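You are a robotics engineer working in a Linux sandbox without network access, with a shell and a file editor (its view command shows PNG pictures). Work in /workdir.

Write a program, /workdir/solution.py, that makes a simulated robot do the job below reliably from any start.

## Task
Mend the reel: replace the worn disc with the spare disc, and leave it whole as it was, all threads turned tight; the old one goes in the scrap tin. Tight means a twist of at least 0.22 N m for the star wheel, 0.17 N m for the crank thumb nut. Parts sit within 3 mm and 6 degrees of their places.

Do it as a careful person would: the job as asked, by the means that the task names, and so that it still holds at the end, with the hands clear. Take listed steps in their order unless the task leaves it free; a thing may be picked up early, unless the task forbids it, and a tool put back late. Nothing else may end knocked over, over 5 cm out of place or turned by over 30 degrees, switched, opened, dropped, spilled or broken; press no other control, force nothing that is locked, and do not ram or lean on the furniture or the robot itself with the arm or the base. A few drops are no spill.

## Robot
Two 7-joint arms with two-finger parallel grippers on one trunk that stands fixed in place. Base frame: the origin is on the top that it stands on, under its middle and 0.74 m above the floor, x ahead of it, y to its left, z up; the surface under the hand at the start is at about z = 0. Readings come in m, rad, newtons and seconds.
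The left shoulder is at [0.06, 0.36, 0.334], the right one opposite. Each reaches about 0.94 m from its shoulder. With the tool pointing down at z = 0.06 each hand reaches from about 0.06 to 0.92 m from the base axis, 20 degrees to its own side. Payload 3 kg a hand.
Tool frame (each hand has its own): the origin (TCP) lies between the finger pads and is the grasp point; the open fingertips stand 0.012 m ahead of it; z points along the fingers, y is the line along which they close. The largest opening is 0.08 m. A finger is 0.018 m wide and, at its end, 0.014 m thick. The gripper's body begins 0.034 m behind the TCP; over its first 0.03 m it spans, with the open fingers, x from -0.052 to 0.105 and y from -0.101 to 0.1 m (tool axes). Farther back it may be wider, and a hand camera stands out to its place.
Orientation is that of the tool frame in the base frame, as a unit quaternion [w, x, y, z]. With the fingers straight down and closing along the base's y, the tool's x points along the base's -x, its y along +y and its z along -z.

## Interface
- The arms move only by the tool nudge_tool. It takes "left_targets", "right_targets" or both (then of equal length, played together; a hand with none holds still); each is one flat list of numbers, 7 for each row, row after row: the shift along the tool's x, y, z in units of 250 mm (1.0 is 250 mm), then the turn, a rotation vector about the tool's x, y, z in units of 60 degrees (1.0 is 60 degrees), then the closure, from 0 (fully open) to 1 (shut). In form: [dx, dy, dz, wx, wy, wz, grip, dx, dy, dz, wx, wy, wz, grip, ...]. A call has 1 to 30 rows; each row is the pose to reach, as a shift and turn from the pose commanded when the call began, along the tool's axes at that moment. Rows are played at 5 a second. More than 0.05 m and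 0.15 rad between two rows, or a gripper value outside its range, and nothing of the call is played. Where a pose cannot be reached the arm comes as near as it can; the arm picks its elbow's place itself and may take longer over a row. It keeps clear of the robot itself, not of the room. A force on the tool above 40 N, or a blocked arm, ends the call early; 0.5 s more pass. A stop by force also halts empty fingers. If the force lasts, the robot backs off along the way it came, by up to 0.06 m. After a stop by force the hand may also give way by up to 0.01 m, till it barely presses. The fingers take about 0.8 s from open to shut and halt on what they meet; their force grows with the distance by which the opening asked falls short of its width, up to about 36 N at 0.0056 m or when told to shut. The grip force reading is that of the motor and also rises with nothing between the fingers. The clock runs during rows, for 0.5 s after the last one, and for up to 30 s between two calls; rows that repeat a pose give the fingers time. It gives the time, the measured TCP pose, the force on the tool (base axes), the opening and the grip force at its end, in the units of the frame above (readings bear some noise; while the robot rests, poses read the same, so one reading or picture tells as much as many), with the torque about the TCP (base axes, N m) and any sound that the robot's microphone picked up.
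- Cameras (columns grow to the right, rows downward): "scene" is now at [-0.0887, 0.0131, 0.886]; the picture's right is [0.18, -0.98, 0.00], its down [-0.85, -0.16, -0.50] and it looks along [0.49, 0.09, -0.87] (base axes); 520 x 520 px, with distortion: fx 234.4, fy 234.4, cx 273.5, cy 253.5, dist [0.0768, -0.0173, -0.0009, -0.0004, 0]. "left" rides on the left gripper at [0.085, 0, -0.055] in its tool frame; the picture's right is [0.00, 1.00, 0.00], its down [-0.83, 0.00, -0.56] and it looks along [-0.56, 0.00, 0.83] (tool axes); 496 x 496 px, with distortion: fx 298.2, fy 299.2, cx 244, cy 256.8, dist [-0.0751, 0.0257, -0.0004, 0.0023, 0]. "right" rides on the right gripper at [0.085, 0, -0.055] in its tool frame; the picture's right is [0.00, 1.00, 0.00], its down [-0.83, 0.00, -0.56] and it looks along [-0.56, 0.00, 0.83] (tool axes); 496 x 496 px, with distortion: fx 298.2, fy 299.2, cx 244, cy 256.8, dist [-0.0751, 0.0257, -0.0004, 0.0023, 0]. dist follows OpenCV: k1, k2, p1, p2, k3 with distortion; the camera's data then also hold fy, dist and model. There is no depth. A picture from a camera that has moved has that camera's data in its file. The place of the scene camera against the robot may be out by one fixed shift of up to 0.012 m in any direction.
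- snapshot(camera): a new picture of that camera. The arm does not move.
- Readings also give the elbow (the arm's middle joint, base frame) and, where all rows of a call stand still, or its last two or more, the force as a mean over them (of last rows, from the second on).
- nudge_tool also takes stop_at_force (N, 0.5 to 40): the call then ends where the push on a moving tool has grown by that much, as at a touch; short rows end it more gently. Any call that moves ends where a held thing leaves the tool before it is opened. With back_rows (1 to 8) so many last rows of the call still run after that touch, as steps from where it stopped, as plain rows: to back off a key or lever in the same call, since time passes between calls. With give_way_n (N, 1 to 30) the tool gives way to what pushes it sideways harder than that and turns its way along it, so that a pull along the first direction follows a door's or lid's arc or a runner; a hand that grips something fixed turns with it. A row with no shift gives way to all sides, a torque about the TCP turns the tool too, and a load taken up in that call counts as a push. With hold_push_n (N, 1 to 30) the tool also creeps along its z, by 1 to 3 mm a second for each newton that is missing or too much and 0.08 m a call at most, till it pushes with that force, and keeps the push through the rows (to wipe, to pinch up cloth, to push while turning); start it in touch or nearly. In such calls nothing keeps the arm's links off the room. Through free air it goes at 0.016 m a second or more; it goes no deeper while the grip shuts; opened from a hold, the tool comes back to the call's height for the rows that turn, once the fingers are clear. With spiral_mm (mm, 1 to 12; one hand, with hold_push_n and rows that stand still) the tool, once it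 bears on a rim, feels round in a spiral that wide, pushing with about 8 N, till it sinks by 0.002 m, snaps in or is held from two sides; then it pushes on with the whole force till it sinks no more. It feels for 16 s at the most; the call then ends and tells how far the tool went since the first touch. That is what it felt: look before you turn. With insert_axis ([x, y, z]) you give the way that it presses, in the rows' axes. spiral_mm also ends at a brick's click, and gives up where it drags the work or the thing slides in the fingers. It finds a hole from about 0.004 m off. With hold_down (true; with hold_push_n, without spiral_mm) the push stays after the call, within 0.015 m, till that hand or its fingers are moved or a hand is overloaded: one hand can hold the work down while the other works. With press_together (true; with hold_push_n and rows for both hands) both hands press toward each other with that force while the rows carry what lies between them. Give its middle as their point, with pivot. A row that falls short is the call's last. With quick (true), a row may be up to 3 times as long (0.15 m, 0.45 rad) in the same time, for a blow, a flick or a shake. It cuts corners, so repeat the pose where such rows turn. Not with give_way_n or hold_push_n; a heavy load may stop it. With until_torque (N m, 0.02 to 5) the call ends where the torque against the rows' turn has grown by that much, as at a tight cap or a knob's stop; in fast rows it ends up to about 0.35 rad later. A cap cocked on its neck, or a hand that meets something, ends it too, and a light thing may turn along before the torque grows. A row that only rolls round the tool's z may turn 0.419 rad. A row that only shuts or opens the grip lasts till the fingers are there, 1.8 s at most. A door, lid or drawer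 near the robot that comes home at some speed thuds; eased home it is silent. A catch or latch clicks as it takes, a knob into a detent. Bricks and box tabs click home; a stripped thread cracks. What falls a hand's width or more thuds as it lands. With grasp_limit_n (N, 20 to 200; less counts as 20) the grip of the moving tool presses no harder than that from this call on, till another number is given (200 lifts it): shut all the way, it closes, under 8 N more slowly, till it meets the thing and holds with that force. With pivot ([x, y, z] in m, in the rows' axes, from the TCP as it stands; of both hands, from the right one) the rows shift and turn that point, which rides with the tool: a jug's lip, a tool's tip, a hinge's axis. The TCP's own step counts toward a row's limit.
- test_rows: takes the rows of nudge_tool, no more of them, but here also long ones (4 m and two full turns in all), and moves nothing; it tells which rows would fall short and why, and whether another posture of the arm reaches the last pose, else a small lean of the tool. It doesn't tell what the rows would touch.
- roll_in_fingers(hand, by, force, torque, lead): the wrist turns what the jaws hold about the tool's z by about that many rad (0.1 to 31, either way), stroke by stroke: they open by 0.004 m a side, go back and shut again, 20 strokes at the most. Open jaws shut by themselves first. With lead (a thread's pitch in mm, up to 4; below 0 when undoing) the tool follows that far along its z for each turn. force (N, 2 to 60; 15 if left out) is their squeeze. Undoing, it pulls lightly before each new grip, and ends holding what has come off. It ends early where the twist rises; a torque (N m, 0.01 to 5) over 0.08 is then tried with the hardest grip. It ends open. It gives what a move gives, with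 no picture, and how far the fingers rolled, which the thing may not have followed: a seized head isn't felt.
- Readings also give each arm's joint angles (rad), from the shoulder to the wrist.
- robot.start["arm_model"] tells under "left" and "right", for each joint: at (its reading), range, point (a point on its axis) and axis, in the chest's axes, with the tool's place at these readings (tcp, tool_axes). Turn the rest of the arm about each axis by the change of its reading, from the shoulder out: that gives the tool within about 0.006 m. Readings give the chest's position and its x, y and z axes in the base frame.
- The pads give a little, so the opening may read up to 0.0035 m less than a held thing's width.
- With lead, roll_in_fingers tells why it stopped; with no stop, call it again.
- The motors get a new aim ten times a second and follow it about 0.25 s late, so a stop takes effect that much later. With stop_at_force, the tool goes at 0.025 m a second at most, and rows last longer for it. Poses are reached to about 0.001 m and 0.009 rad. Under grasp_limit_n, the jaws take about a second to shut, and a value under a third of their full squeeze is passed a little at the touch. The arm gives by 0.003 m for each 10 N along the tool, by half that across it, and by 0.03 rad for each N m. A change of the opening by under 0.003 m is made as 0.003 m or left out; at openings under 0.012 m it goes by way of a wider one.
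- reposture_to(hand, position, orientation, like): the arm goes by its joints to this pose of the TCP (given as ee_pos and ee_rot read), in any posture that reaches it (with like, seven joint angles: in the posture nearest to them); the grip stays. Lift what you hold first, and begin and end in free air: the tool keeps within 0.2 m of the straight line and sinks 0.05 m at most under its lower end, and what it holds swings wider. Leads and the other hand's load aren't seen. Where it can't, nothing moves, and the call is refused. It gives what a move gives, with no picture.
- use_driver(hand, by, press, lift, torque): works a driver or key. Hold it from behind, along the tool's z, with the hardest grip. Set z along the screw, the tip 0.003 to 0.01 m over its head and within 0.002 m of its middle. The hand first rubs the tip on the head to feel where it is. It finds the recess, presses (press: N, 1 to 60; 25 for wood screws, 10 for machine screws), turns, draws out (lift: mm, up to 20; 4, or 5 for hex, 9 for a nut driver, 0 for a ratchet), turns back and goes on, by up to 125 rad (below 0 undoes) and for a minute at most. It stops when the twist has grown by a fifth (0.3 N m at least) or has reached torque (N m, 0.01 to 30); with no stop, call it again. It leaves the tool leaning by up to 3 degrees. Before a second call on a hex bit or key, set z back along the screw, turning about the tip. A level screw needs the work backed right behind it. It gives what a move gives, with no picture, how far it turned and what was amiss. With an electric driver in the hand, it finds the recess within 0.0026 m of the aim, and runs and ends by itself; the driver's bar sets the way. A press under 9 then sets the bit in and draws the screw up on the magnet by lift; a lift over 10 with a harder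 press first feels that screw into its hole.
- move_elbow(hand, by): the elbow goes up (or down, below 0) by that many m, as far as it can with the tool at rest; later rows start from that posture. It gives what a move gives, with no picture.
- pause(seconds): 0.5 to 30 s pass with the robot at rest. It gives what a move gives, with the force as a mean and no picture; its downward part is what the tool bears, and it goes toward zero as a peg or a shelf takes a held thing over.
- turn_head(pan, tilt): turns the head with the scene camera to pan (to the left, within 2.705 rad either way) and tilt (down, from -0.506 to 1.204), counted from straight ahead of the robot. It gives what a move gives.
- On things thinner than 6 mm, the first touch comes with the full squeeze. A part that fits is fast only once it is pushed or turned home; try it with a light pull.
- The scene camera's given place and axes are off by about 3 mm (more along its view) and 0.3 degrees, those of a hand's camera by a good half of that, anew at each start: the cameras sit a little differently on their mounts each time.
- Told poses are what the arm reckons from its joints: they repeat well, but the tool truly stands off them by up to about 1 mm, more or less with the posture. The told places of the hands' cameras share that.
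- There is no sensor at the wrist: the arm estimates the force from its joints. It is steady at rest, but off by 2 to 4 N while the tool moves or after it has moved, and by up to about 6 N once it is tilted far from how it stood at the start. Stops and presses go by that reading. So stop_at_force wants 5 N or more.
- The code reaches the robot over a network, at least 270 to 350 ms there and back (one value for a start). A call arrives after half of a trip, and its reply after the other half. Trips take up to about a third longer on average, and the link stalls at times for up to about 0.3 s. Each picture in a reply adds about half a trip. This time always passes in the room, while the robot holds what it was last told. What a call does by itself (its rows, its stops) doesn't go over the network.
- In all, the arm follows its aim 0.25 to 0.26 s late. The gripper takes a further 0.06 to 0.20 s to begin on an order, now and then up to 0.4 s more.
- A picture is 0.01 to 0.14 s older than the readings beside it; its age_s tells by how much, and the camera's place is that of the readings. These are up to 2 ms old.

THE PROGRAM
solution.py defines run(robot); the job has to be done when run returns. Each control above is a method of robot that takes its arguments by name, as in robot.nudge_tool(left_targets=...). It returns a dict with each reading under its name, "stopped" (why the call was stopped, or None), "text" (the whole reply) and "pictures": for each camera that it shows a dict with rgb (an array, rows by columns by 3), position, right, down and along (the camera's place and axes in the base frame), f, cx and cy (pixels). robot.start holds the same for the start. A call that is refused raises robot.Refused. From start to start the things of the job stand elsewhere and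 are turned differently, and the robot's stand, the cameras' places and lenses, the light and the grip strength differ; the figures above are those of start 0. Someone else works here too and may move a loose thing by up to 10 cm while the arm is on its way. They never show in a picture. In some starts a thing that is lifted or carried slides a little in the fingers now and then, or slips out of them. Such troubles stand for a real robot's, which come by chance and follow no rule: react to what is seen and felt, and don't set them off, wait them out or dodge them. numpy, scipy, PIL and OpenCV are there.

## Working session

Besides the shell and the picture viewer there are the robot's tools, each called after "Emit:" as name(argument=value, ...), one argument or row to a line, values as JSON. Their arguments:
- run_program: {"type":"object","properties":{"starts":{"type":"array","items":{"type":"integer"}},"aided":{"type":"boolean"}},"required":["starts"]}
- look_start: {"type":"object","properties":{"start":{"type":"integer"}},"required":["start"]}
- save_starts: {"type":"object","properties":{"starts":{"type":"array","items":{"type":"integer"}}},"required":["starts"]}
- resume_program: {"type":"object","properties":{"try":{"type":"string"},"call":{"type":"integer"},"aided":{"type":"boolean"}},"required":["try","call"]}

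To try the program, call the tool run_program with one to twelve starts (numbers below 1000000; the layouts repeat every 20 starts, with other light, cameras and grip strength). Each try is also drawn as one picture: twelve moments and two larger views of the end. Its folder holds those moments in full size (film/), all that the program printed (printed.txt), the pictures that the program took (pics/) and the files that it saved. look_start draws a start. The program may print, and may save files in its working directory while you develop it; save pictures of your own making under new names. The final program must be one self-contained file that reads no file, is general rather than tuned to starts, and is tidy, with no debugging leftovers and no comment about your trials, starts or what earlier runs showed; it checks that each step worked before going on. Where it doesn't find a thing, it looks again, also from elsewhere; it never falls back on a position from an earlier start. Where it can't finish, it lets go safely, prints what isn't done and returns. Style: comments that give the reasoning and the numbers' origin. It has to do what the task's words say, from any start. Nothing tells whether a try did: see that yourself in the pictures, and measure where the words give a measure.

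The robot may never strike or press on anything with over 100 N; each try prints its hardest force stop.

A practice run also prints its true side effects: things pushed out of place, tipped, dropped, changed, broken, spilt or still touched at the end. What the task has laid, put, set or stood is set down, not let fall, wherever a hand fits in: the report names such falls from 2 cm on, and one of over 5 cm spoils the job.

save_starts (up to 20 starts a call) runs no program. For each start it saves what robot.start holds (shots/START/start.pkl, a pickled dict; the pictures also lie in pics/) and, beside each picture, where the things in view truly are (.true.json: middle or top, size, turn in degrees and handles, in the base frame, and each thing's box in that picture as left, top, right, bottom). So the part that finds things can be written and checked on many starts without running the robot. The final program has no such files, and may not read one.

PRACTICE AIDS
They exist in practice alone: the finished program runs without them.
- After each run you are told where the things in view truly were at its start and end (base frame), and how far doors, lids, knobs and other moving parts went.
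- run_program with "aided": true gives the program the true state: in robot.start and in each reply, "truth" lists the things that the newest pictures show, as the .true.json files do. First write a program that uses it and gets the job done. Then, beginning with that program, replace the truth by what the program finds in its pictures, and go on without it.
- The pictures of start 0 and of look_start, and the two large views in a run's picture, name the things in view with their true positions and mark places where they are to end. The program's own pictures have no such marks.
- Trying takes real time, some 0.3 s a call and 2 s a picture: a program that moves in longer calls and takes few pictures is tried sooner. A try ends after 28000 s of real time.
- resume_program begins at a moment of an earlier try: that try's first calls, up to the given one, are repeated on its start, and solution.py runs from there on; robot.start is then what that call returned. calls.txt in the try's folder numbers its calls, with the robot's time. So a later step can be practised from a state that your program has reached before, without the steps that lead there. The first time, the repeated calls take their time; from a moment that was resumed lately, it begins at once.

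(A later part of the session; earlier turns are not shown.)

```bash
cd /workdir && cat src/b_arm.py
```

```text
# ---------------------------------------------------------------------------------------------
# Moving the arm

class Arm:
    """One arm. Rows count from the pose last commanded, which the robot does not tell, and under
    load that is not the measured one; so it is kept here, as `p` and `axes`."""

    def __init__(self, robot, side):
        self.robot, self.side, self.reply = robot, side, robot.start
        self.p, self.axes = self.measured()
        self.grip = 0.0
        model = robot.start['arm_model'][side]
        chest = np.array(robot.start['chest position'])
        self.rest = np.array(model['at'])
        self.limits = np.array(model['range'])
        self.joints = np.array(model['point']) + chest
        self.hinges = np.array(model['axis']) / np.linalg.norm(model['axis'], axis=1)[:, None]
        self.rest_tcp = np.array(model['tcp']) + chest
        self.rest_axes = Rotation.from_matrix(np.array(model['tool_axes']).T).as_matrix()

    def read(self, name):
        return self.reply[f'{self.side}_{name}']

    def measured(self):
        w, x, y, z = self.read('ee_rot')
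        return np.array(self.read('ee_pos')), Rotation.from_quat([x, y, z, w]).as_matrix()

    def catch_up(self):
        """After a stop, the robot goes on from the measured pose."""
        self.p, self.axes = self.measured()
        if 'left the tool' in (self.reply['stopped'] or ''):
            raise Slipped('a part slipped out of the fingers')

    def forward(self, angles):
        """TCP, tool axes, and a point on and the direction of each joint's axis."""
        turn, shift, points, hinges = np.eye(3), np.zeros(3), [], []
        for joint, hinge, angle in zip(self.joints, self.hinges, angles - self.rest):
            points.append(turn @ joint + shift)
            hinges.append(turn @ hinge)
            step = cv2.Rodrigues(hinges[-1] * angle)[0]
            turn, shift = step @ turn, step @ (shift - points[-1]) + points[-1]
        return turn @ self.rest_tcp + shift, turn @ self.rest_axes, np.array(points), np.array(hinges)

    def easy_heading(self, p):
        """The heading at which the last joint is in the middle of its range."""
        return bearing(p - self.joints[0]) + 225.0

    def posture(self, p, axes, angles=None):
        """Elbow-up joint angles for a pose, 0.15 rad inside their limits; None if there are none."""
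        low, high = self.limits[:, 0] + 0.15, self.limits[:, 1] - 0.15
        if angles is None:
            roll = self.limits[6].mean() - np.radians(wrap(heading_of(axes) - self.easy_heading(p)))
            angles = np.array([np.radians(bearing(p - self.joints[0])), 0.1, 0, 2.1, 0, 1.0, roll])
        for step in range(40):
            tcp, now, points, hinges = self.forward(angles)
            miss = np.r_[p - tcp, 0.3 * cv2.Rodrigues(axes @ now.T)[0].ravel()]
            jacobian = np.r_[np.cross(hinges, tcp - points).T, 0.3 * hinges.T]
            inverse = jacobian.T @ np.linalg.inv(jacobian @ jacobian.T + 1e-4 * np.eye(6))
            change = inverse @ miss
            if step < 28:
                # The spare freedom keeps the elbow over the arm and the joints off their limits.
                wish = 0.5 * (np.maximum(0, low + 0.3 - angles) - np.maximum(0, angles - high + 0.3))
                wish[2] -= 0.3 * angles[2]
                change += wish - inverse @ jacobian @ wish
            angles = np.clip(angles + change * min(1, 0.4 / (np.abs(change).max() + 1e-9)), low, high)
        # Nothing is known of the room beside the robot, so the arm stays within its stand's width.
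        inside = points[:, 1].min() > self.joints[0, 1] - 0.09
        return angles if inside and np.linalg.norm(miss) < 0.5 * MM else None

    def rows(self, poses):
        return [float(v) for p, axes, grip in poses for v in np.r_[
            self.axes.T @ (p - self.p) / 0.25,
            Rotation.from_matrix(self.axes.T @ axes).as_rotvec() / (np.pi / 3), grip]]

    def play(self, poses, **options):
        """Go through (TCP, axes, grip) poses; False if one of the options ended that early."""
        for first in range(0, len(poses), 30):
            batch = poses[first:first + 30]
            self.reply = self.robot.nudge_tool(**{f'{self.side}_targets': self.rows(batch)}, **options)
            goal, axes, self.grip = batch[-1]
            stop = self.reply['stopped']
            if not stop:
                self.p, self.axes = goal, axes
                if np.linalg.norm(self.measured()[0] - goal) > 0.008:
                    self.catch_up()
                    raise Blocked('the arm fell short of a pose')
                continue
            if "row's line" in stop:
                way = (goal - self.p) / (np.linalg.norm(goal - self.p) + 1e-9)
                self.p = self.p + way * (way @ (self.measured()[0] - self.p))
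            else:
                self.catch_up()
            if not options or 'limit' in stop or 'blocked' in stop:
                raise Blocked(f'the arm was {stop}')
            return False
        return True

    def line(self, p, step):
        count = max(1, int(np.ceil(np.linalg.norm(p - self.p) / step)))
        return [(self.p + (p - self.p) * i / count, self.axes, self.grip) for i in range(1, count + 1)]

    def move(self, p):
        """Straight through free air. The arm lags by a row, so the last one is given twice."""
        poses = self.line(p, 0.04)
        self.play(poses + poses[-1:])

    def steer(self, p, axes):
        """A short move with a turn about the vertical."""
        turn = wrap(heading_of(axes) - heading_of(self.axes))
        count = int(max(abs(turn) / 8, np.linalg.norm(p - self.p) / 0.04)) + 1
        poses = [(self.p + (p - self.p) * i / count, spin(turn * i / count) @ self.axes, self.grip)
                 for i in range(1, count + 1)]
        self.play(poses + poses[-1:])

    def feel(self, z, force=5.0):
        """Straight up or down to height z; False if something was met on the way."""
        return self.play(self.line(np.r_[self.p[:2], z], 4 * MM), stop_at_force=force)

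    def spiral(self, way):
        """Feel round on a ledge, pushing lightly up or down, till the held part gets past it."""
        self.reply = self.robot.nudge_tool(
            **{f'{self.side}_targets': self.rows([(self.p, self.axes, self.grip)] * 2)},
            hold_push_n=6, spiral_mm=3, insert_axis=(self.axes.T @ way).tolist())
        self.catch_up()

    def rise(self, z):
        if self.p[2] < z - MM:
            self.move(np.r_[self.p[:2], z])

    def jaws(self, opening):
        self.play([(self.p, self.axes, 1 - opening / 0.08)])
        return self.read('opening')

    def swing(self, p, axes, angles):
        """To a pose by the joints. This also ends any drift of the elbow and of the kept pose."""
        x, y, z, w = Rotation.from_matrix(axes).as_quat().tolist()
        try:
            self.reply = self.robot.reposture_to(
                hand=self.side, position=p.tolist(), orientation=[w, x, y, z], like=angles.tolist())
        except self.robot.Refused:
            return False
        if self.reply['stopped'] or np.linalg.norm(self.measured()[0] - p) > 0.005:
            self.catch_up()
            return False
        self.p, self.axes = p, axes
        return True

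    def can_reach(self, p):
        """Whether the way straight to p is clear of the robot's own body and limits."""
        rows = self.rows(self.line(p, 0.04))
        return 'every row is in reach' in self.robot.test_rows(**{f'{self.side}_targets': rows})['text']

    def roll(self, angle):
        """Round the tool's own upright axis, where rows may be 24 degrees."""
        count = int(np.ceil(abs(angle) / 23))
        return [(self.p, spin(angle * i / count) @ self.axes, self.grip) for i in range(1, count + 1)]

    def orbit(self, centre, angle, climb):
        """Round an upright thread through `centre`; rows that also shift may turn 8.6 degrees."""
        poses = []
        for a in np.linspace(0, angle, int(np.ceil(abs(angle) / 8)) + 1)[1:]:
            p = centre + spin(a) @ (self.p - centre) + UP * climb * a / angle
            poses.append((p, spin(a) @ self.axes, self.grip))
        return poses
```

```bash
cd /workdir && cat src/c_room.py
```

```text
# ---------------------------------------------------------------------------------------------
# Keeping clear of things

def block(xs, ys, zs, step):
    """Points on the faces of a box given in mm."""
    grid = np.stack(np.meshgrid(*[np.linspace(a, b, int(np.ceil((b - a) / step)) + 1)
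                                  for a, b in (xs, ys, zs)]), -1).reshape(-1, 3)
    return grid[((grid == grid.min(0)) | (grid == grid.max(0))).any(1)] * MM


# The gripper's body in tool axes, from its data sheet and from pictures of it: palm, motor
# housing, box, camera with its bracket, and wrist.
BODY = np.vstack([block((-21, 21), (-102, 102), (-64, -34), 10),
                  block((-33, 33), (-102, 102), (-105, -64), 14),
                  block((-53, -28), (-35, 35), (-86, -47), 10),
                  block((74, 114), (-24, 24), (-86, -49), 10),
                  block((30, 80), (-24, 24), (-90, -68), 12),
                  block((-46, 46), (-46, 46), (-200, -105), 16)])


def hand_points(opening):
    """The hand in tool axes. A finger is 14 mm thick at the pad and stands 26 mm out higher up."""
    finger = []
    for z in np.arange(12, -37, -4.0):
        out = np.interp(-z, [4, 25], [14.5, 26])
        finger += [(x, y, z) for x in (-9.5, -3, 3, 9.5) for y in np.linspace(0, out, 5)]
    finger = np.array(finger) * MM + [0, opening / 2, 0]
    return np.vstack([finger, finger * [1, -1, 1], BODY])


def footprints(thing, place):
    return [(outline * MM @ spin(place.yaw)[:2, :2].T + place.at[:2], place.at[2] + top * MM)
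            for outline, top in thing.solids]


class HeightMap:
    """The height of whatever stands on the bench, grown by a margin. The hand comes down from
    above, so a pose that is over the map has a clear way to it as well."""
    CELL, CORNER, SIZE = 2 * MM, np.array([-0.3, -0.8]), 800
    # The robot's post and the feet of its two arms, with the left arm's shoulder.
    ROBOT = [(circle(0, 0, 0.06), 1.0), (circle(0.06, 0.36, 0.14), 0.45), (circle(0.06, -0.36, 0.12), 0.2)]

    def __init__(self, places, margin):
        self.top = np.full((self.SIZE, self.SIZE), -1.0, np.float32)
        solids = self.ROBOT + [s for thing, place in places.items() for s in footprints(thing, place)]
        for outline, top in sorted(solids, key=lambda solid: solid[1]):
            cv2.fillPoly(self.top, [self.cells(outline)], float(top + margin / 2))
        across = 2 * round(margin / self.CELL) + 1
        self.top = cv2.dilate(self.top, cv2.getStructuringElement(cv2.MORPH_ELLIPSE, (across, across)))

    def cells(self, points):
        return np.clip(np.rint((points[..., :2] - self.CORNER) / self.CELL), 0, self.SIZE - 1).astype(np.int32)

    def clears(self, points):
        cells = self.cells(points)
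        return bool((points[:, 2] > self.top[cells[:, 1], cells[:, 0]]).all())

    def room(self, spots):
        """Distance from each spot to the nearest thing."""
        cells = self.cells(spots)
        away = cv2.distanceTransform((self.top < 0).astype(np.uint8), cv2.DIST_L2, 5)
        return away[cells[:, 1], cells[:, 0]] * self.CELL


def arm_points(arm, angles):
    """The underside of the wrist and the forearm, as balls of 65 mm radius. The forearm reaches
    the wrist from one side, 70 mm along the sixth joint's axis."""
    _, _, joints, hinges = arm.forward(angles)
    forearm = joints[4] + np.array([(0, 0.07), (-0.06, 0.06), (-0.12, 0.05), (-0.18, 0.03)]) @ hinges[4:6]
    balls = np.vstack([forearm, np.linspace(joints[4], joints[6], 4)])
    shell = np.vstack([np.c_[circle(0, 0, r, 12), np.full(12, -np.sqrt(0.065 ** 2 - r ** 2))]
                       for r in (0.0, 0.035, 0.055, 0.065)])
    return (balls[:, None] + shell).reshape(-1, 3)


@dataclass
class Approach:
    """A hand pose, the point above it from where the hand comes down, and the joint angles there."""
    p: np.ndarray
    axes: np.ndarray
    above: np.ndarray
    angles: np.ndarray
    ease: float     # rad to the nearest joint limit, less if the hand cannot start from high up


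def easiest(ways):
    return sorted(filter(None, ways), key=lambda way: -way.ease)


class Bench:
    """What stands where, and where that leaves room for the hand."""

    def __init__(self, arm):
        self.arm, self.places = arm, {}

    def on_reel(self, part):
        """Whether a part is on the shaft."""
        place = self.places.get(part)
        return bool(place and place.at[2] > 0.09 and np.linalg.norm((place.at - self.places[REEL].at)[:2]) < 0.005)

    def in_tin(self, part):
        place, tin = self.places.get(part), self.places[TIN]
        return bool(place and (np.abs((place.at - tin.at) @ spin(tin.yaw)) < [0.045, 0.035, 0.01]).all())

    def heights(self, margin, but=None):
        return HeightMap({t: place for t, place in self.places.items() if t is not but}, margin)

    def approach(self, heights, at, heading, tilt, anchor, opening):
        """The pose that brings the tool's point `anchor` to `at`, if the hand can come down to it."""
        axes = hand_axes(heading, tilt)
        p = at - axes @ anchor
        if not heights.clears(p + hand_points(opening) @ axes.T):
            return None
        low = self.arm.posture(p, axes)
        if low is None or not heights.clears(arm_points(self.arm, low)):
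            return None
        # Near its own foot the arm cannot lift the hand far without throwing the elbow back.
        for z in (HOVER, 0.28, 0.22, 0.16):
            above = np.r_[p[:2], max(p[2], z)]
            high = self.arm.posture(above, axes, low)
            if high is not None:
                play = np.abs(np.array([low, high])[:, :, None] - self.arm.limits).min()
                return Approach(p, axes, above, high, play - (HOVER - z))
        return None

    def clear_swing(self, start, end):
        """Whether the hand, with 15 mm more for a load, passes over everything between two postures."""
        heights, hand = self.heights(0.02), hand_points(0.08)
        for angles in np.linspace(start, end, 25):
            p, axes = self.arm.forward(angles)[:2]
            if not heights.clears(np.vstack([p + hand @ axes.T - 0.015 * UP, arm_points(self.arm, angles)])):
                return False
        return True

    def twist(self, part):
        """The crank is held with the camera on the knob's side, where it sees its direction best,
        unless the wrist then lacks the 40 degrees either way that the nut needs."""
        reel = self.places[REEL]
        if part is CRANK and abs(wrap(reel.yaw - self.arm.easy_heading(reel.at))) > 115:
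            return 180.0
        return part.twist

    def at_reel(self, part, anchor, headings):
        """Ways to hold a part at its seat. The grips are laid out to fit the reel and its stack."""
        heights = HeightMap({t: place for t, place in self.places.items() if t is LEAFLET}, 0.02)
        at = self.places[REEL].at + part.seat * UP
        return easiest(self.approach(heights, at, heading, part.tilt, anchor, part.opening)
                       for heading in headings)

    def grips(self, part, tilt):
        """Ways to take a part from the bench, first those that leave a wide berth."""
        place = self.places[part]
        headings = place.yaw - self.twist(part) + np.arange(0, 360, part.period or 10)
        for margin, ease in ((0.016, 0.4), (0.005, 0.0)):
            heights = self.heights(margin, but=part)
            ways = easiest(self.approach(heights, place.at, heading, tilt, part.anchor(tilt), part.opening)
                           for heading in headings)
            yield from (way for way in ways if way.ease > ease)

    def spots(self, heights, radius):
        """Free spots, the best first: close to other things so as to save room, but away from the
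        tin and the spare disc, round which the leaning hand needs some 0.17 m."""
        # The robot stands square on the top, so that reaches as far to the sides as its two feet,
        # and as far ahead as anything stands on it.
        ahead = max(outline[:, 0].max() for thing, place in self.places.items()
                    for outline, _ in footprints(thing, place))
        grid = np.mgrid[0.18:min(ahead, 0.8) - radius:0.02, -0.36:0.29:0.02].reshape(2, -1).T
        room = heights.room(grid)
        cost = room + 0.3 * np.linalg.norm(grid - self.places[REEL].at[:2], axis=1) + 0.2 * grid[:, 1]
        for thing in (TIN, SPARE):
            if thing in self.places and not self.on_reel(thing):
                cost += 4 * np.maximum(0, 0.17 - np.linalg.norm(grid - self.places[thing].at[:2], axis=1))
        return [np.r_[grid[i], 0.0] for i in np.argsort(cost) if room[i] > radius + 0.02]

    def parkings(self, held, retake):
        """Ways to stand the held part on the bench so that a hand leaning `retake` can get it again."""
        part = held.part
        for margin, ease in ((0.016, 0.45), (0.007, 0.2)):
            heights = self.heights(margin)

            def best(spot, tilt, anchor):
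                ways = easiest(self.approach(heights, spot, heading, tilt, anchor, part.opening)
                               for heading in range(0, 360, 20))
                return [way for way in ways[:1] if way.ease > ease]

            for spot in self.spots(heights, 0.06 if part is CRANK else part.width / 2 + 4 * MM):
                if retake == held.tilt or best(spot, retake, part.anchor(retake)):
                    yield from best(spot, held.tilt, held.anchor)

    def into_tin(self, held):
        """Ways to lay the held disc in the tin. The rim may keep a leaning hand a little above the
        floor; the jaws then open by only 4 mm a side, or they would wedge the tin."""
        tin, heights = self.places[TIN], self.heights(4 * MM)
        for gap, ease in ((0, 0.4), (4, 0.4), (8, 0.4), (0, 0), (4, 0), (8, 0), (12, 0)):
            ways = easiest(self.approach(heights, tin.at + spin(heading) @ [ahead, 0, TIN_FLOOR + gap * MM],
                                         heading, held.tilt, held.anchor, TIN_OPENING)
                           for heading in tin.yaw + np.arange(0, 360, 10) for ahead in (0, 10 * MM))
            yield from (way for way in ways if way.ease > ease)

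    def overlooks(self, at, height):
        """Ways to have the camera look straight down on a point from that height."""
        heights = self.heights(0.03)
        return easiest(self.approach(heights, np.r_[at[:2], height], heading, CAMERA_TILT, CAMERA, 0.08)
                       for heading in range(0, 360, 30))
```

```bash
cd /workdir && cat src/d_see.py
```

```text
# ---------------------------------------------------------------------------------------------
# Seeing. Steel mirrors whatever is round it and the light changes, so things are found by their
# outlines. Each is drawn as a few convex bodies, given by their corners.

def level(outline, z):
    return np.c_[outline, np.full(len(outline), z)] * MM


def mark(outline, z):
    """A line on a face; it is drawn a hair above it, so that the face does not hide it."""
    return [level(outline, z + 0.2)]


def prism(outline, bottom, top):
    return [np.vstack([level(outline, bottom), level(outline, top)]), level(outline, top + 0.1)]


def ring(radius, x=0, y=0):
    return circle(x, y, radius, 36)


def turned(profile, x=0, y=0):
    """A body from the lathe, by its (radius, height) pairs."""
    return [np.vstack([level(ring(radius, x, y), z) for radius, z in profile])]


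def rounded(x, y, radius):
    return cv2.convexHull(np.vstack([circle(a, b, radius) for a, b in
                                     box(radius - x, x - radius, radius - y, y - radius)]).astype(np.float32))[:, 0]


def mirrored(half):
    return np.array(half + [(x, -y) for x, y in half[::-1] if y], float)


NUT_SHAPE = turned([(11.5, 0), (13, 11.5), (11.5, 14), (7, 16)])
SHAPES = {
    NUT: NUT_SHAPE,
    CRANK: prism(mirrored([(-41, 0), (-34, 9), (-6, 11), (9, 11), (61, 7), (65, 0)]), 0, 8.7)
    + mark(box(-3.5, 3.5, -3.5, 3.5), 8.7)
    + turned([(9.7, 9), (9.7, 18.5), (6, 23)], -31) + mark(ring(6, -31), 23)
    + turned([(8.5, 9), (10.5, 26), (9.3, 36), (6.5, 39)], 52.8),
    STAR: [body @ spin(a).T for a in range(0, 360, 72)
           for body in prism(mirrored([(8, 5), (26, 3), (27, 1.5)]), 0, 9)]
    + prism(ring(11.5), 0, 11) + mark(ring(5.3), 11),
    SLEEVE: prism(ring(8.5), 0, 16) + mark(ring(5.3), 16),
    COVER: prism(ring(27.5), 0, 25.5) + prism(ring(12.5), 25.5, 36.5) + mark(ring(5.3), 36.5),
    PLATE: prism(ring(22.8), 0, 7.3) + prism(ring(10.3), 7.3, 16) + mark(ring(5.3), 16),
    WORN: prism(ring(22.8), 0, 8.8) + mark(ring(5.5), 8.8),
    SPARE: prism(ring(22.6), 0, 9.2) + mark(ring(5.5), 9.2),
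    TIN: mark(rounded(54, 44, 10), 27),
    REEL: mark(box(-74, 74, -44, 116), 12) + prism(box(-42, 42, 75, 97), 12, 81)
    + prism(ring(51, 0, 16), 20, 89) + [body + NUT.seat * UP for body in NUT_SHAPE],
    LEAFLET: [np.vstack([level(box(-210, 210, -96.5, 96.5), 0), level(box(-210, 210, 56, 58), 265)])],
}
# A finger in tool axes, counted from its pad's face: the pad, and the shank that leans outward.
FINGER = [prism(box(-9, 9, 0, 14), -6, 12)[0],
          np.vstack([level(box(-9, 9, 5, 15), -6), level(box(-10, 10, 16, 29), -34)])]


def bodies_of(thing, place):
    turn = spin(place.yaw).T
    return [body @ turn + place.at for body in SHAPES[thing]]


def edge_field(tone, faint):
    """Each edge as its direction doubled, so that dark on bright and bright on dark are alike, and
    scaled to 1 on its crest, so that all count the same if they change by over `faint` a pixel."""
    dx, dy = (np.atleast_3d(cv2.Sobel(tone, cv2.CV_32F, *order)) / 8 for order in ((1, 0), (0, 1)))
    xx, yy, xy = (dx * dx).mean(2), (dy * dy).mean(2), (dx * dy).mean(2)
    return np.dstack([xx - yy, 2 * xy]) / (cv2.dilate(xx + yy, np.ones((5, 5))) + faint ** 2)[..., None]


class View:
    """A picture without its distortion, and the edges in it."""

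    def __init__(self, picture, shift=0.0):
        self.eye = np.array(picture['position']) + shift
        self.axes = np.c_[picture['right'], picture['down'], picture['along']]
        self.focus = np.array([picture['f'], picture['fy']])
        self.middle = np.array([picture['cx'], picture['cy']])
        lens = np.r_[np.c_[np.diag(self.focus), self.middle], [[0, 0, 1]]], np.array(picture['dist'], float)
        self.rgb = cv2.undistort(picture['rgb'], *lens)
        self.open = cv2.erode(cv2.undistort(np.ones(self.rgb.shape[:2], np.uint8), *lens), np.ones((5, 5)),
                              borderValue=0)
        # In logarithms, light and colour cast only add a constant.
        self.tone = np.log(cv2.GaussianBlur(self.rgb.astype(np.float32), (0, 0), 0.9) + 15)
        self.warmth = cv2.GaussianBlur(self.tone[..., 0] - self.tone[..., 2], (0, 0), 0.8)
        self.edges = edge_field(self.tone, 0.025)
        self.warmth_edges = edge_field(self.warmth, 0.03)

    def project(self, points):
        local = (points - self.eye) @ self.axes
        return (local[..., :2] / np.maximum(local[..., 2:], 0.01) * self.focus + self.middle).astype(np.float32)

    def on_level(self, pixels, z):
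        rays = np.c_[(pixels - self.middle) / self.focus, np.ones(len(pixels))] @ self.axes.T
        return self.eye + rays * ((z - self.eye[2]) / rays[:, 2:])

    def pixel_size(self, point):
        return np.linalg.norm(point - self.eye) / self.focus[0]

    def hide(self, bodies):
        for body in bodies:
            hull = cv2.convexHull(np.rint(self.project(body)).astype(np.int32))
            cv2.fillConvexPoly(self.open, hull, 0)
            cv2.polylines(self.open, [hull], True, 0, 5)

    def hide_hand(self, p, axes, opening):
        self.hide(p + (piece + [0, opening / 2, 0]) * [1, side, 1] @ axes.T for piece in FINGER for side in (-1, 1))

    def outline(self, bodies, spacing=3.0):
        """Points along the outlines, their doubled directions in the picture, and the share of them
        that is in sight. Seen from above, a body hides whatever is within it and not higher."""
        hulls, points, ways, owners = [], [], [], []
        for owner, body in enumerate(bodies):
            pixels = self.project(body)
            order = cv2.convexHull(pixels, returnPoints=False).ravel()
            order = np.r_[order, order[0]]
            sides = np.diff(pixels[order], axis=0)
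            lengths = np.linalg.norm(sides, axis=1) + 1e-6
            hulls.append((pixels[order[:-1]], sides / lengths[:, None], body[:, 2].max()))
            run = np.r_[0, np.cumsum(lengths)]
            stops = np.arange(spacing / 2, run[-1], spacing)
            side = np.searchsorted(run, stops) - 1
            # Equal steps in the picture are equal steps in inverse depth.
            depth = (body[order] - self.eye) @ self.axes[:, 2]
            share = (stops - run[side]) / lengths[side]
            share = share * depth[side] / (share * depth[side] + (1 - share) * depth[side + 1])
            points.append(body[order[side]] + share[:, None] * np.diff(body[order], axis=0)[side])
            ways.append(hulls[-1][1][side])
            owners += [owner] * len(stops)
        points, ways, owners = np.vstack(points), np.vstack(ways), np.array(owners)
        pixels, shown = self.project(points), np.ones(len(points), bool)
        for owner, (corners, sides, top) in enumerate(hulls):
            inward = sides @ [[0, 1], [-1, 0]]
            inside = (pixels @ inward.T - (corners * inward).sum(1)).min(1) > -0.7
            shown &= ~(inside & (points[:, 2] < top + 1e-5) & (owners != owner))
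        seen = shown & (sample(self.open, pixels[None])[0] > 0)
        x, y = ways[seen].T
        return points[seen], np.c_[y * y - x * x, -2 * x * y].astype(np.float32), seen.sum() / max(1, shown.sum())

    def field(self, thing, blur):
        """The tin and the leaflet are full of lines, but only their outlines part grey from wood."""
        share = {TIN: 1.0, LEAFLET: 0.5}.get(thing, 0.0)
        edges = (share * self.warmth_edges + (1 - share) * self.edges) * self.open[..., None]
        return cv2.GaussianBlur(edges, (0, 0), blur) if blur else edges


def sample(image, pixels):
    return cv2.remap(image, pixels, None, cv2.INTER_LINEAR)


def steps(reach, step):
    return np.linspace(-reach, reach, 2 * int(np.ceil(reach / step)) + 1)


def radius_of(thing):
    return np.linalg.norm(np.vstack(SHAPES[thing])[:, :2], axis=1).max()


def best_match(view, field, thing, guess, reach, turn, step):
    """Try a grid of places, `step` apart; the best, with its score from -1 to 1."""
    shifts = np.array([(x, y, 0) for x in steps(reach, step) for y in steps(reach, step)])
    best = -1.0, guess
    for yaw in guess.yaw + steps(min(turn, thing.period / 2), np.degrees(1.5 * step / radius_of(thing))):
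        points, doubled, share = view.outline(bodies_of(thing, Place(guess.at, yaw)))
        if share > 0.1:
            scores = (sample(field, view.project(points + shifts[:, None])) * doubled).sum(2).mean(1)
            scores *= min(1.0, share / 0.35)    # a scrap of an outline fits anywhere
            if scores.max() > best[0]:
                best = float(scores.max()), Place(guess.at + shifts[scores.argmax()], yaw)
    return best


def match(view, thing, guess, reach, turn):
    """From coarse to fine, each pass within a step and a half of the one before."""
    for blur in (2.0, 1.0, 0.0):
        step = max(blur, 0.3) * view.pixel_size(guess.at)
        score, guess = best_match(view, view.field(thing, blur), thing, guess, reach, turn, step)
        reach, turn = 1.5 * step, np.degrees(2 * step / radius_of(thing))
    return score, guess


def candidates(view, thing, spots, reach, count):
    """Search round each of these spots; the best few places, as (score, place)."""
    field = view.field(thing, 2.0)
    rough = sorted((best_match(view, field, thing, Place(spot), reach, 180, 2 * view.pixel_size(spot))
                    for spot in spots), key=lambda found: -found[0])
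    return sorted((match(view, thing, place, 3 * view.pixel_size(place.at), 6) for _, place in rough[:count]),
                  key=lambda found: -found[0])


def grid(xs, ys, step, z=0.0):
    return np.array([(x, y, z) for x in np.arange(*xs, step) for y in np.arange(*ys, step)])


def blue_spots(view):
    """Where the reel's side plate may be: the three bluest patches, 0.06 m wide, ahead of the robot."""
    spots = grid((0.14, 0.94), (-0.45, 0.46), 0.005, 0.089).reshape(160, -1, 3)
    pixels = view.project(spots)
    blue = (np.median(view.warmth) - sample(view.warmth, pixels)) * sample(view.open, pixels)
    blue = cv2.blur(blue, (12, 12))
    for _ in range(3):
        best = spots.reshape(-1, 3)[blue.argmax()]
        yield best * [1, 1, 0], blue.max()
        blue[np.linalg.norm(spots - best, axis=2) < 0.12] = -1
```

```bash
cd /workdir && cat src/e_job.py
```

```text
# ---------------------------------------------------------------------------------------------
# The job

class Job:
    def __init__(self, robot):
        self.robot = robot
        self.arm = Arm(robot, 'right')
        self.bench = Bench(self.arm)
        self.places = self.bench.places
        self.held = None
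        self.fitted = []
        self.tin_leans = [*OTHER_LEANS, LEAN]
        self.way, self.blocked = None, []   # the latest approach, and those that met something
        self.ceiling = HOVER                # where the hand came down from, and goes back up to
        self.camera_shift = np.zeros(3)     # how the camera sits off its told place, in tool axes

    @property
    def shaft(self):
        return self.places[REEL].at

    def load(self):
        """Where the held part is."""
        p, axes = self.arm.measured()
        return Place(p + axes @ self.held.anchor, heading_of(axes) + self.held.twist)

    # Getting about

    def swing(self, way):
        now = np.array(self.arm.read('joint angles'))
        if not self.bench.clear_swing(now, way.angles):
            detours = (via for via in self.bench.overlooks(self.shaft, 0.5)
                       if self.bench.clear_swing(now, via.angles) and self.bench.clear_swing(via.angles, way.angles))
            via = next(detours, None)
            if via is None or not self.arm.swing(via.above, via.axes, via.angles):
                return False
            self.ceiling = via.above[2]
        return self.arm.swing(way.above, way.axes, way.angles)

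    def untroubled_first(self, ways):
        troubled = []
        for way in ways:
            if any(np.linalg.norm(way.p - bad.p) < 0.02 and way.axes[:, 1] @ bad.axes[:, 1] > 0.8
                   for bad in self.blocked):
                troubled.append(way)
            else:
                yield way
        yield from troubled

    def go_over(self, ways):
        """Swing to above the first of these poses that the robot can come down to; None if none."""
        self.arm.rise(self.ceiling)
        for way in islice(self.untroubled_first(ways), 10):
            if self.swing(way):
                self.way, self.ceiling = way, way.above[2]
                if self.arm.can_reach(way.p):
                    return way
        return None

    def go_to_reel(self, part, anchor, headings):
        way = self.go_over(self.bench.at_reel(part, anchor, headings))
        if way is None:
            raise Trouble(f'the hand cannot get to the seat of the {part.name}')
        return way

    # Looking

    def look(self):
        picture = self.robot.snapshot(camera='right')['pictures']['right']
        p, axes = self.arm.measured()
        view = View(picture, axes @ self.camera_shift)
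        view.hide_hand(p, axes, self.arm.read('opening'))
        return view

    def look_down(self, at, height=0.48):
        """From 0.48 m the picture takes in 0.4 m all round."""
        return self.look() if self.go_over(self.bench.overlooks(at, height)) else None

    def sight(self, thing, reach=0.012, turn=15):
        """Check that a thing is about where it was, and note just where."""
        place = find(self.look(), thing, self.places[thing], reach, turn)
        if place is None:
            raise Trouble(f'the {thing.name} is not where it was')
        self.places[thing] = place
        return place

    def search(self, thing, near):
        """Look for a thing on the bench, first from over `near`, then from all round it."""
        for step in [np.zeros(3)] + [spin(a) @ [0.15, 0, 0] for a in (-90, 0, 180, 90, -45, -135)]:
            view = self.look_down(near + step)
            others = {t: place for t, place in self.places.items() if t is not thing}
            place = view and find_anywhere(view, thing, others)
            if place:
                self.places[thing] = place
                return True
        return False

    def take_stock(self):
        """Look over the loose things, and go after any that someone has moved."""
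        for thing, place in list(self.places.items()):
            if thing in (REEL, LEAFLET) or self.bench.on_reel(thing):
                continue
            view = self.look_down(place.at, 0.42)
            now = view and find(view, thing, place, 0.012, 15)
            if now:
                self.places[thing] = now
            elif not self.search(thing, place.at):
                raise Trouble(f'the {thing.name} is nowhere to be seen')

    def track_down(self, part):
        """Find a part that has left the fingers."""
        if not self.search(part, self.arm.p * [1, 1, 0]):
            raise Trouble(f'the {part.name} is nowhere to be seen')

    def survey(self):
        idle = Arm(self.robot, 'left')
        idle.move(np.array([0.30, 0.50, 0.45]))     # in front of its own shoulder, over everything
        scene = View(self.robot.snapshot(camera='scene')['pictures']['scene'])
        guess = spot_reel(scene)
        view = self.look_down(guess)
        reel = self.places[REEL] = find_anywhere(view, REEL, {})
        for part in STACK:
            self.places[part] = Place(reel.at + part.seat * UP, reel.yaw)
        self.places[LEAFLET] = find_leaflet([scene, view], reel)
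        for thing in (TIN, SPARE):
            if not self.search(thing, reel.at + [0, -0.1, 0]):
                raise Trouble(f'the {thing.name} is nowhere to be seen')
        self.align()

    def align(self):
        reel = self.places[REEL]
        easy = self.arm.easy_heading(reel.at)
        seen = []
        for heading, tilt in ((easy - 90, 0), (easy + 90, 0), (easy + 30, LEAN), (easy - 90, LEAN)):
            way = self.bench.approach(self.bench.heights(0.01), reel.at + 0.235 * UP, heading, tilt, np.zeros(3), 0.08)
            if way and self.go_over([way]):
                self.arm.move(way.p)
                seen.append(find(self.look(), REEL, reel, 0.008, 4))
        self.places[REEL] = seen[0]

    # Holding and letting go

    def close_on(self, part, tilt, z):
        """Shut the jaws on a part whose underside is at height z."""
        # The pads have a recess, so they may read up to 5 mm less on the same part.
        if not -5 * MM < self.arm.jaws(0) - part.width < 2.5 * MM:
            self.arm.jaws(part.opening)
            raise Trouble(f'the jaws did not close on the {part.name}')
        p, axes = self.arm.measured()
        anchor = part.anchor(tilt)
        anchor += axes.T @ UP * (z - (p + axes @ anchor)[2])
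        self.held = Held(part, anchor, self.bench.twist(part), tilt)

    def off_in_grip(self):
        """How far the camera sees the held part from where it is taken to be, in tool axes."""
        held, expected = self.held, self.load()
        seen = find(self.look(), held.part, expected, 6 * MM, 10)
        if seen is None or abs(wrap(seen.yaw - expected.yaw, held.part.period or 1)) > 5:
            raise Trouble(f'the {held.part.name} sits awry in the fingers')
        return self.arm.axes.T @ (seen.at - expected.at)

    def let_go(self, opening, place=None):
        part = self.held.part
        self.places[part] = place or self.load()
        self.arm.jaws(opening)
        self.held = None

    def lower(self, z):
        """Down until the load bears, which should be with its underside at z. Gives the rest of
        the way that was not made. A stop high up is tried twice, since noise can cause one."""
        for _ in range(2):
            self.arm.feel(self.arm.p[2] + z - self.load().at[2] - 4 * MM)
            short = self.load().at[2] - z
            if short < 3 * MM:
                break
        return short

    def set_down(self, retake):
        """Stand the held part on the bench, where a hand leaning `retake` can get it again."""
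        part = self.held.part
        way = self.go_over(self.bench.parkings(self.held, retake))
        if way is None:
            raise Trouble(f'there is no room for the {part.name}')
        self.arm.move(way.p + 0.045 * UP)
        if abs(self.lower(0.0)) > 8 * MM:
            raise Blocked(f'something is in the way of the {part.name}')
        place = self.load()
        self.let_go(part.opening, Place(place.at * [1, 1, 0], place.yaw))
        self.arm.move(self.arm.p + 0.05 * UP)
        self.sight(part)

    def pick_up(self, part, tilts):
        """Take a part from the bench, with the first of these leans that has room."""
        for tilt in tilts:
            way = self.go_over(self.bench.grips(part, tilt))
            if way:
                break
        else:
            raise Trouble(f'the hand cannot get at the {part.name}')
        arm, heading = self.arm, heading_of(way.axes)
        arm.jaws(part.opening)

        def aim(reach):
            place = self.sight(part, reach)
            turn = wrap(place.yaw - self.bench.twist(part) - heading, part.period) if part.period else 0
            axes = hand_axes(heading + turn, tilt)
            return place.at - axes @ part.anchor(tilt), axes

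        p, axes = aim(0.012)
        arm.move(p + 0.05 * UP)
        p, axes = aim(0.008)
        arm.steer(p + 0.035 * UP, axes)
        if not arm.feel(p[2]):
            if arm.p[2] > p[2] + 3 * MM:
                raise Blocked(f'the fingers met something over the {part.name}')
            arm.move(arm.p + MM * UP)
        self.sight(part, 4 * MM)
        self.close_on(part, tilt, 0.0)
        # The jaws have centred it along their line; across that the camera tells where it is.
        self.held.anchor += self.off_in_grip() * [1, 0, 1]
        del self.places[part]
        arm.move(arm.p + 0.04 * UP)

    def get(self, part):
        """Have a part in the hand as it must be held on the reel. Where the leaning hand has no
        room, another one first moves it into the open."""
        self.pick_up(part, (part.tilt, *OTHER_LEANS) if part.tilt else (0,))
        if self.held.tilt != part.tilt:
            self.set_down(part.tilt)
            self.pick_up(part, (part.tilt,))

    # On the shaft

    def grip_on_reel(self, part, headings):
        way = self.go_to_reel(part, part.anchor(part.tilt), headings)
        self.arm.jaws(part.opening)
        self.arm.move(np.r_[way.p[:2], 0.22])
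        z = self.places[part].at[2]
        self.look()
        if not any(self.arm.feel(way.p[2] + z - part.seat, force) for force in (8, 6)):
            raise Blocked(f'the fingers met something over the {part.name}')
        self.close_on(part, part.tilt, z)

    def lift_off(self):
        """Draw the held part up the shaft, feeling round wherever its bore catches on a ledge."""
        arm = self.arm
        top = arm.p[2] + STUD_TOP + 0.014 - self.load().at[2]
        for _ in range(5):
            if arm.p[2] > top or arm.feel(top, 6):
                self.places.pop(self.held.part, None)
                return
            arm.spiral(UP)
        raise Trouble(f'the {self.held.part.name} sticks on the shaft')

    def slide_on(self, z, slack):
        """Bring the held part down the shaft till its underside is at z, feeling round on each ledge."""
        for _ in range(5):
            if self.lower(z) < slack:
                return
            self.arm.spiral(-UP)
        raise Trouble(f'the {self.held.part.name} does not go down the shaft')

    def offer(self, headings):
        """Hold the part just over the shaft, and check that it has not slid in the fingers."""
        arm, held = self.arm, self.held
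        way = self.go_to_reel(held.part, held.anchor, headings)
        arm.move(way.p + (STUD_TOP + 0.014 - held.part.seat) * UP)
        if np.linalg.norm(self.off_in_grip()[[0, 2]]) > 1.5 * MM:
            raise Trouble(f'the {held.part.name} slid in the fingers')

    # Threads

    def stroke_middle(self, part):
        if part is NUT:
            return self.places[REEL].yaw - self.bench.twist(CRANK)
        return self.arm.easy_heading(self.shaft)

    def feel_axis(self, part):
        """Shut jaws centre on a threaded part, which tells where the shaft is along their line."""
        p, axes = self.arm.measured()
        line = axes[:, 1] * [1, 1, 0]
        off = line @ (p - self.shaft) + part.aside
        self.places[REEL].at = self.shaft + 0.2 * np.clip(off, -1.5 * MM, 1.5 * MM) * line

    def regrip(self, part, back):
        """Open, roll back and shut again, on a part that the thread holds."""
        arm, z = self.arm, self.places[part].at[2]
        axes = hand_axes(heading_of(arm.axes) + back)
        p = self.shaft + z * UP - axes @ part.anchor(0)
        loose = 1 - part.opening / 0.08
        self.held = None
        arm.play([(arm.p, arm.axes, loose)] + [(q, turned, loose) for q, turned, _ in arm.roll(back)]
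                 + [(p, axes, loose)] * 2)
        self.close_on(part, 0, z)
        self.feel_axis(part)

    def turn(self, part, angle, **options):
        """Turn the held part on its thread (above 0 undoes it), following its climb."""
        thread, z = THREADS[part], self.places[part].at[2]
        goal = np.clip(z + angle * (thread.start - part.seat) / thread.length, part.seat, thread.start)
        whole = self.arm.play(self.arm.orbit(self.shaft, angle, goal - z), **options)
        self.places[part] = Place(self.shaft + goal * UP, self.load().yaw)
        return whole

    def turn_to_seat(self, part):
        thread = THREADS[part]
        return thread.length * (self.places[part].at[2] - part.seat) / (thread.start - part.seat)

    def comes_away(self):
        """A pull of 3 mm is 10 N on a thread that still holds, and the hand then hardly rises."""
        arm = self.arm
        low = np.r_[arm.p[:2], arm.measured()[0][2]]
        arm.play([(low + 3 * MM * UP, arm.axes, arm.grip)] * 2)
        free = arm.measured()[0][2] - low[2] > 1.6 * MM and arm.feel(low[2] + 7 * MM, 6)
        if not free:
            arm.play([(low, arm.axes, arm.grip)] * 2)
        return free

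    def take_hold(self, part, heading):
        """Grip a part that is on its thread, about this heading."""
        if part is STAR:
            self.go_to_reel(part, part.anchor(0), [heading])
            self.arm.move(np.r_[self.arm.p[:2], 0.22])
            heading += wrap(self.sight(part, 2 * MM, 36).yaw - part.twist - heading, part.period)
        self.grip_on_reel(part, [heading])

    def unscrew(self, part):
        thread = THREADS[part]
        self.take_hold(part, self.stroke_middle(part) - thread.sweep / 2)
        for _ in range(int(1.6 * thread.length / thread.sweep)):
            self.turn(part, thread.sweep)
            self.feel_axis(part)
            if self.turn_to_seat(part) > 0.7 * thread.length and self.comes_away():
                return
            self.regrip(part, -thread.sweep)
        raise Trouble(f'the {part.name} does not come off')

    def start_thread(self, part):
        """Lay the held part on its thread and give it a first stroke, till a pull finds it fast."""
        thread = THREADS[part]
        for _ in range(4):
            self.offer([self.stroke_middle(part) + thread.sweep / 2])
            self.slide_on(thread.start, 1.5 * MM)
            self.arm.move(self.arm.p - MM * UP)     # about 3 N, to let the thread bite
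            self.places[part] = Place(self.shaft + thread.start * UP)
            self.turn(part, -thread.sweep)
            if not self.comes_away():
                return
            self.lift_off()
        raise Trouble(f'the thread does not take the {part.name}')

    def tighten(self, part):
        """Whole strokes till most of a turn before the seat; what they read is the reading's zero.
        Then small steps, with the twist read at rest: at the seat it grows by 0.025 N m a degree."""
        arm, thread = self.arm, THREADS[part]
        first = self.stroke_middle(part) + thread.sweep / 2
        running, twists = [], [0.0] * 12

        def roll_back():
            back = wrap(first - heading_of(arm.axes) - 120) + 120
            self.regrip(part, back - wrap(back, part.period) if part.period else back)

        while self.turn_to_seat(part) > 250 + thread.sweep:
            roll_back()
            if not self.turn(part, -thread.sweep, until_torque=0.4):
                break
            running.append(arm.read('torque')[2])
        zero = np.median(running) if running else 0.0
        for _ in range(int(900 / thread.sweep)):
            roll_back()
            turned = 0
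            while turned < thread.sweep:
                step = 2 if max(twists[-2:]) > 0.14 else 6
                self.turn(part, -step)
                turned += step
                twists.append(arm.read('torque')[2] - zero)
                # Weak pads slip short of the aim; a long mean, with its smaller scatter, then decides.
                if np.mean(twists[-3:]) > thread.aim or np.mean(twists[-12:]) > thread.tight + 0.05:
                    print(f'{part.name} tight: {np.mean(twists[-3:]):.2f} N m')
                    return
        raise Trouble(f'the {part.name} does not get tight')

    # The steps

    def headings(self, part):
        return [self.places[REEL].yaw - self.bench.twist(part)] if part is CRANK else range(0, 360, 15)

    def remove(self, part):
        if part in THREADS:
            self.unscrew(part)
        else:
            self.grip_on_reel(part, self.headings(part))
        self.lift_off()
        self.off_in_grip()
        if part is not WORN:
            self.set_down(part.tilt)

    def scrap(self, part):
        """Lay the disc in the tin. If the hand has no room there, take the disc with another lean."""
        if not self.held:
            self.pick_up(part, (tilt for tilt in self.tin_leans
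                                if any(self.bench.into_tin(Held(part, part.anchor(tilt), 0, tilt)))))
        way = self.go_over(self.bench.into_tin(self.held))
        if way is None:
            self.tin_leans.remove(self.held.tilt)
            return self.set_down(0)
        planned = self.places[TIN].at
        for above in (0.09, 0.05):
            self.arm.move(way.p + self.sight(TIN).at - planned + above * UP)
        self.sight(TIN, 4 * MM)
        self.arm.feel(way.p[2] - MM)
        if self.load().at[2] > TIN_FLOOR + 0.016:
            raise Blocked('the hand met something over the tin')
        self.let_go(TIN_OPENING, Place(self.load().at * [1, 1, 0] + TIN_FLOOR * UP))
        self.arm.feel(self.arm.p[2] + 0.05)
        self.sight(TIN)
        self.sight(part, 0.03)

    def fit(self, part):
        if not self.bench.on_reel(part):
            self.get(part)
            if part in THREADS:
                self.start_thread(part)
        elif part in THREADS:
            self.take_hold(part, self.stroke_middle(part) - THREADS[part].sweep / 2)
        else:
            self.grip_on_reel(part, self.headings(part))
            self.lift_off()
        if part in THREADS:
            self.tighten(part)
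        else:
            self.offer(self.headings(part))
            self.slide_on(part.seat, 3 * MM)
        self.let_go(part.opening, Place(self.shaft + part.seat * UP, self.load().yaw))
        self.arm.feel(0.22, 8)
        self.sight(part, 3 * MM)
        self.fitted.append(part)

    def next_step(self):
        """What is to do next follows from where the parts are; None when the job is done."""
        if self.bench.on_reel(WORN):
            return self.remove, next(part for part in STACK if self.bench.on_reel(part))
        if not self.bench.in_tin(WORN):
            return self.scrap, WORN
        return next(((self.fit, part) for part in REBUILD if part not in self.fitted), None)

    # When a step has gone wrong

    def get_clear(self, slipped):
        """Free the hand of the reel, leaving a part on its thread but taking any other along."""
        arm, held = self.arm, self.held
        if held and (slipped or arm.read('opening') < held.part.width / 2):
            self.places.pop(held.part, None)
            self.held = None
            arm.jaws(held.part.opening)
        elif held and held.part in THREADS and self.bench.on_reel(held.part):
            self.let_go(held.part.opening, self.places[held.part])
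        elif held and np.linalg.norm((self.load().at - self.shaft)[:2]) < 0.01:
            self.lift_off()
        elif held:
            self.places.pop(held.part, None)
        arm.feel(max(arm.p[2], min(arm.p[2] + 0.06, self.ceiling)), 12)

    def recover(self, trouble):
        """Get back to an empty hand, with the place of every thing known."""
        if isinstance(trouble, Blocked) and self.way:
            self.blocked.append(self.way)
        self.get_clear(isinstance(trouble, Slipped))
        self.take_stock()
        if self.held:
            self.set_down(self.held.part.tilt)
        for part in STACK + (SPARE,):
            if part not in self.places:
                self.track_down(part)
```

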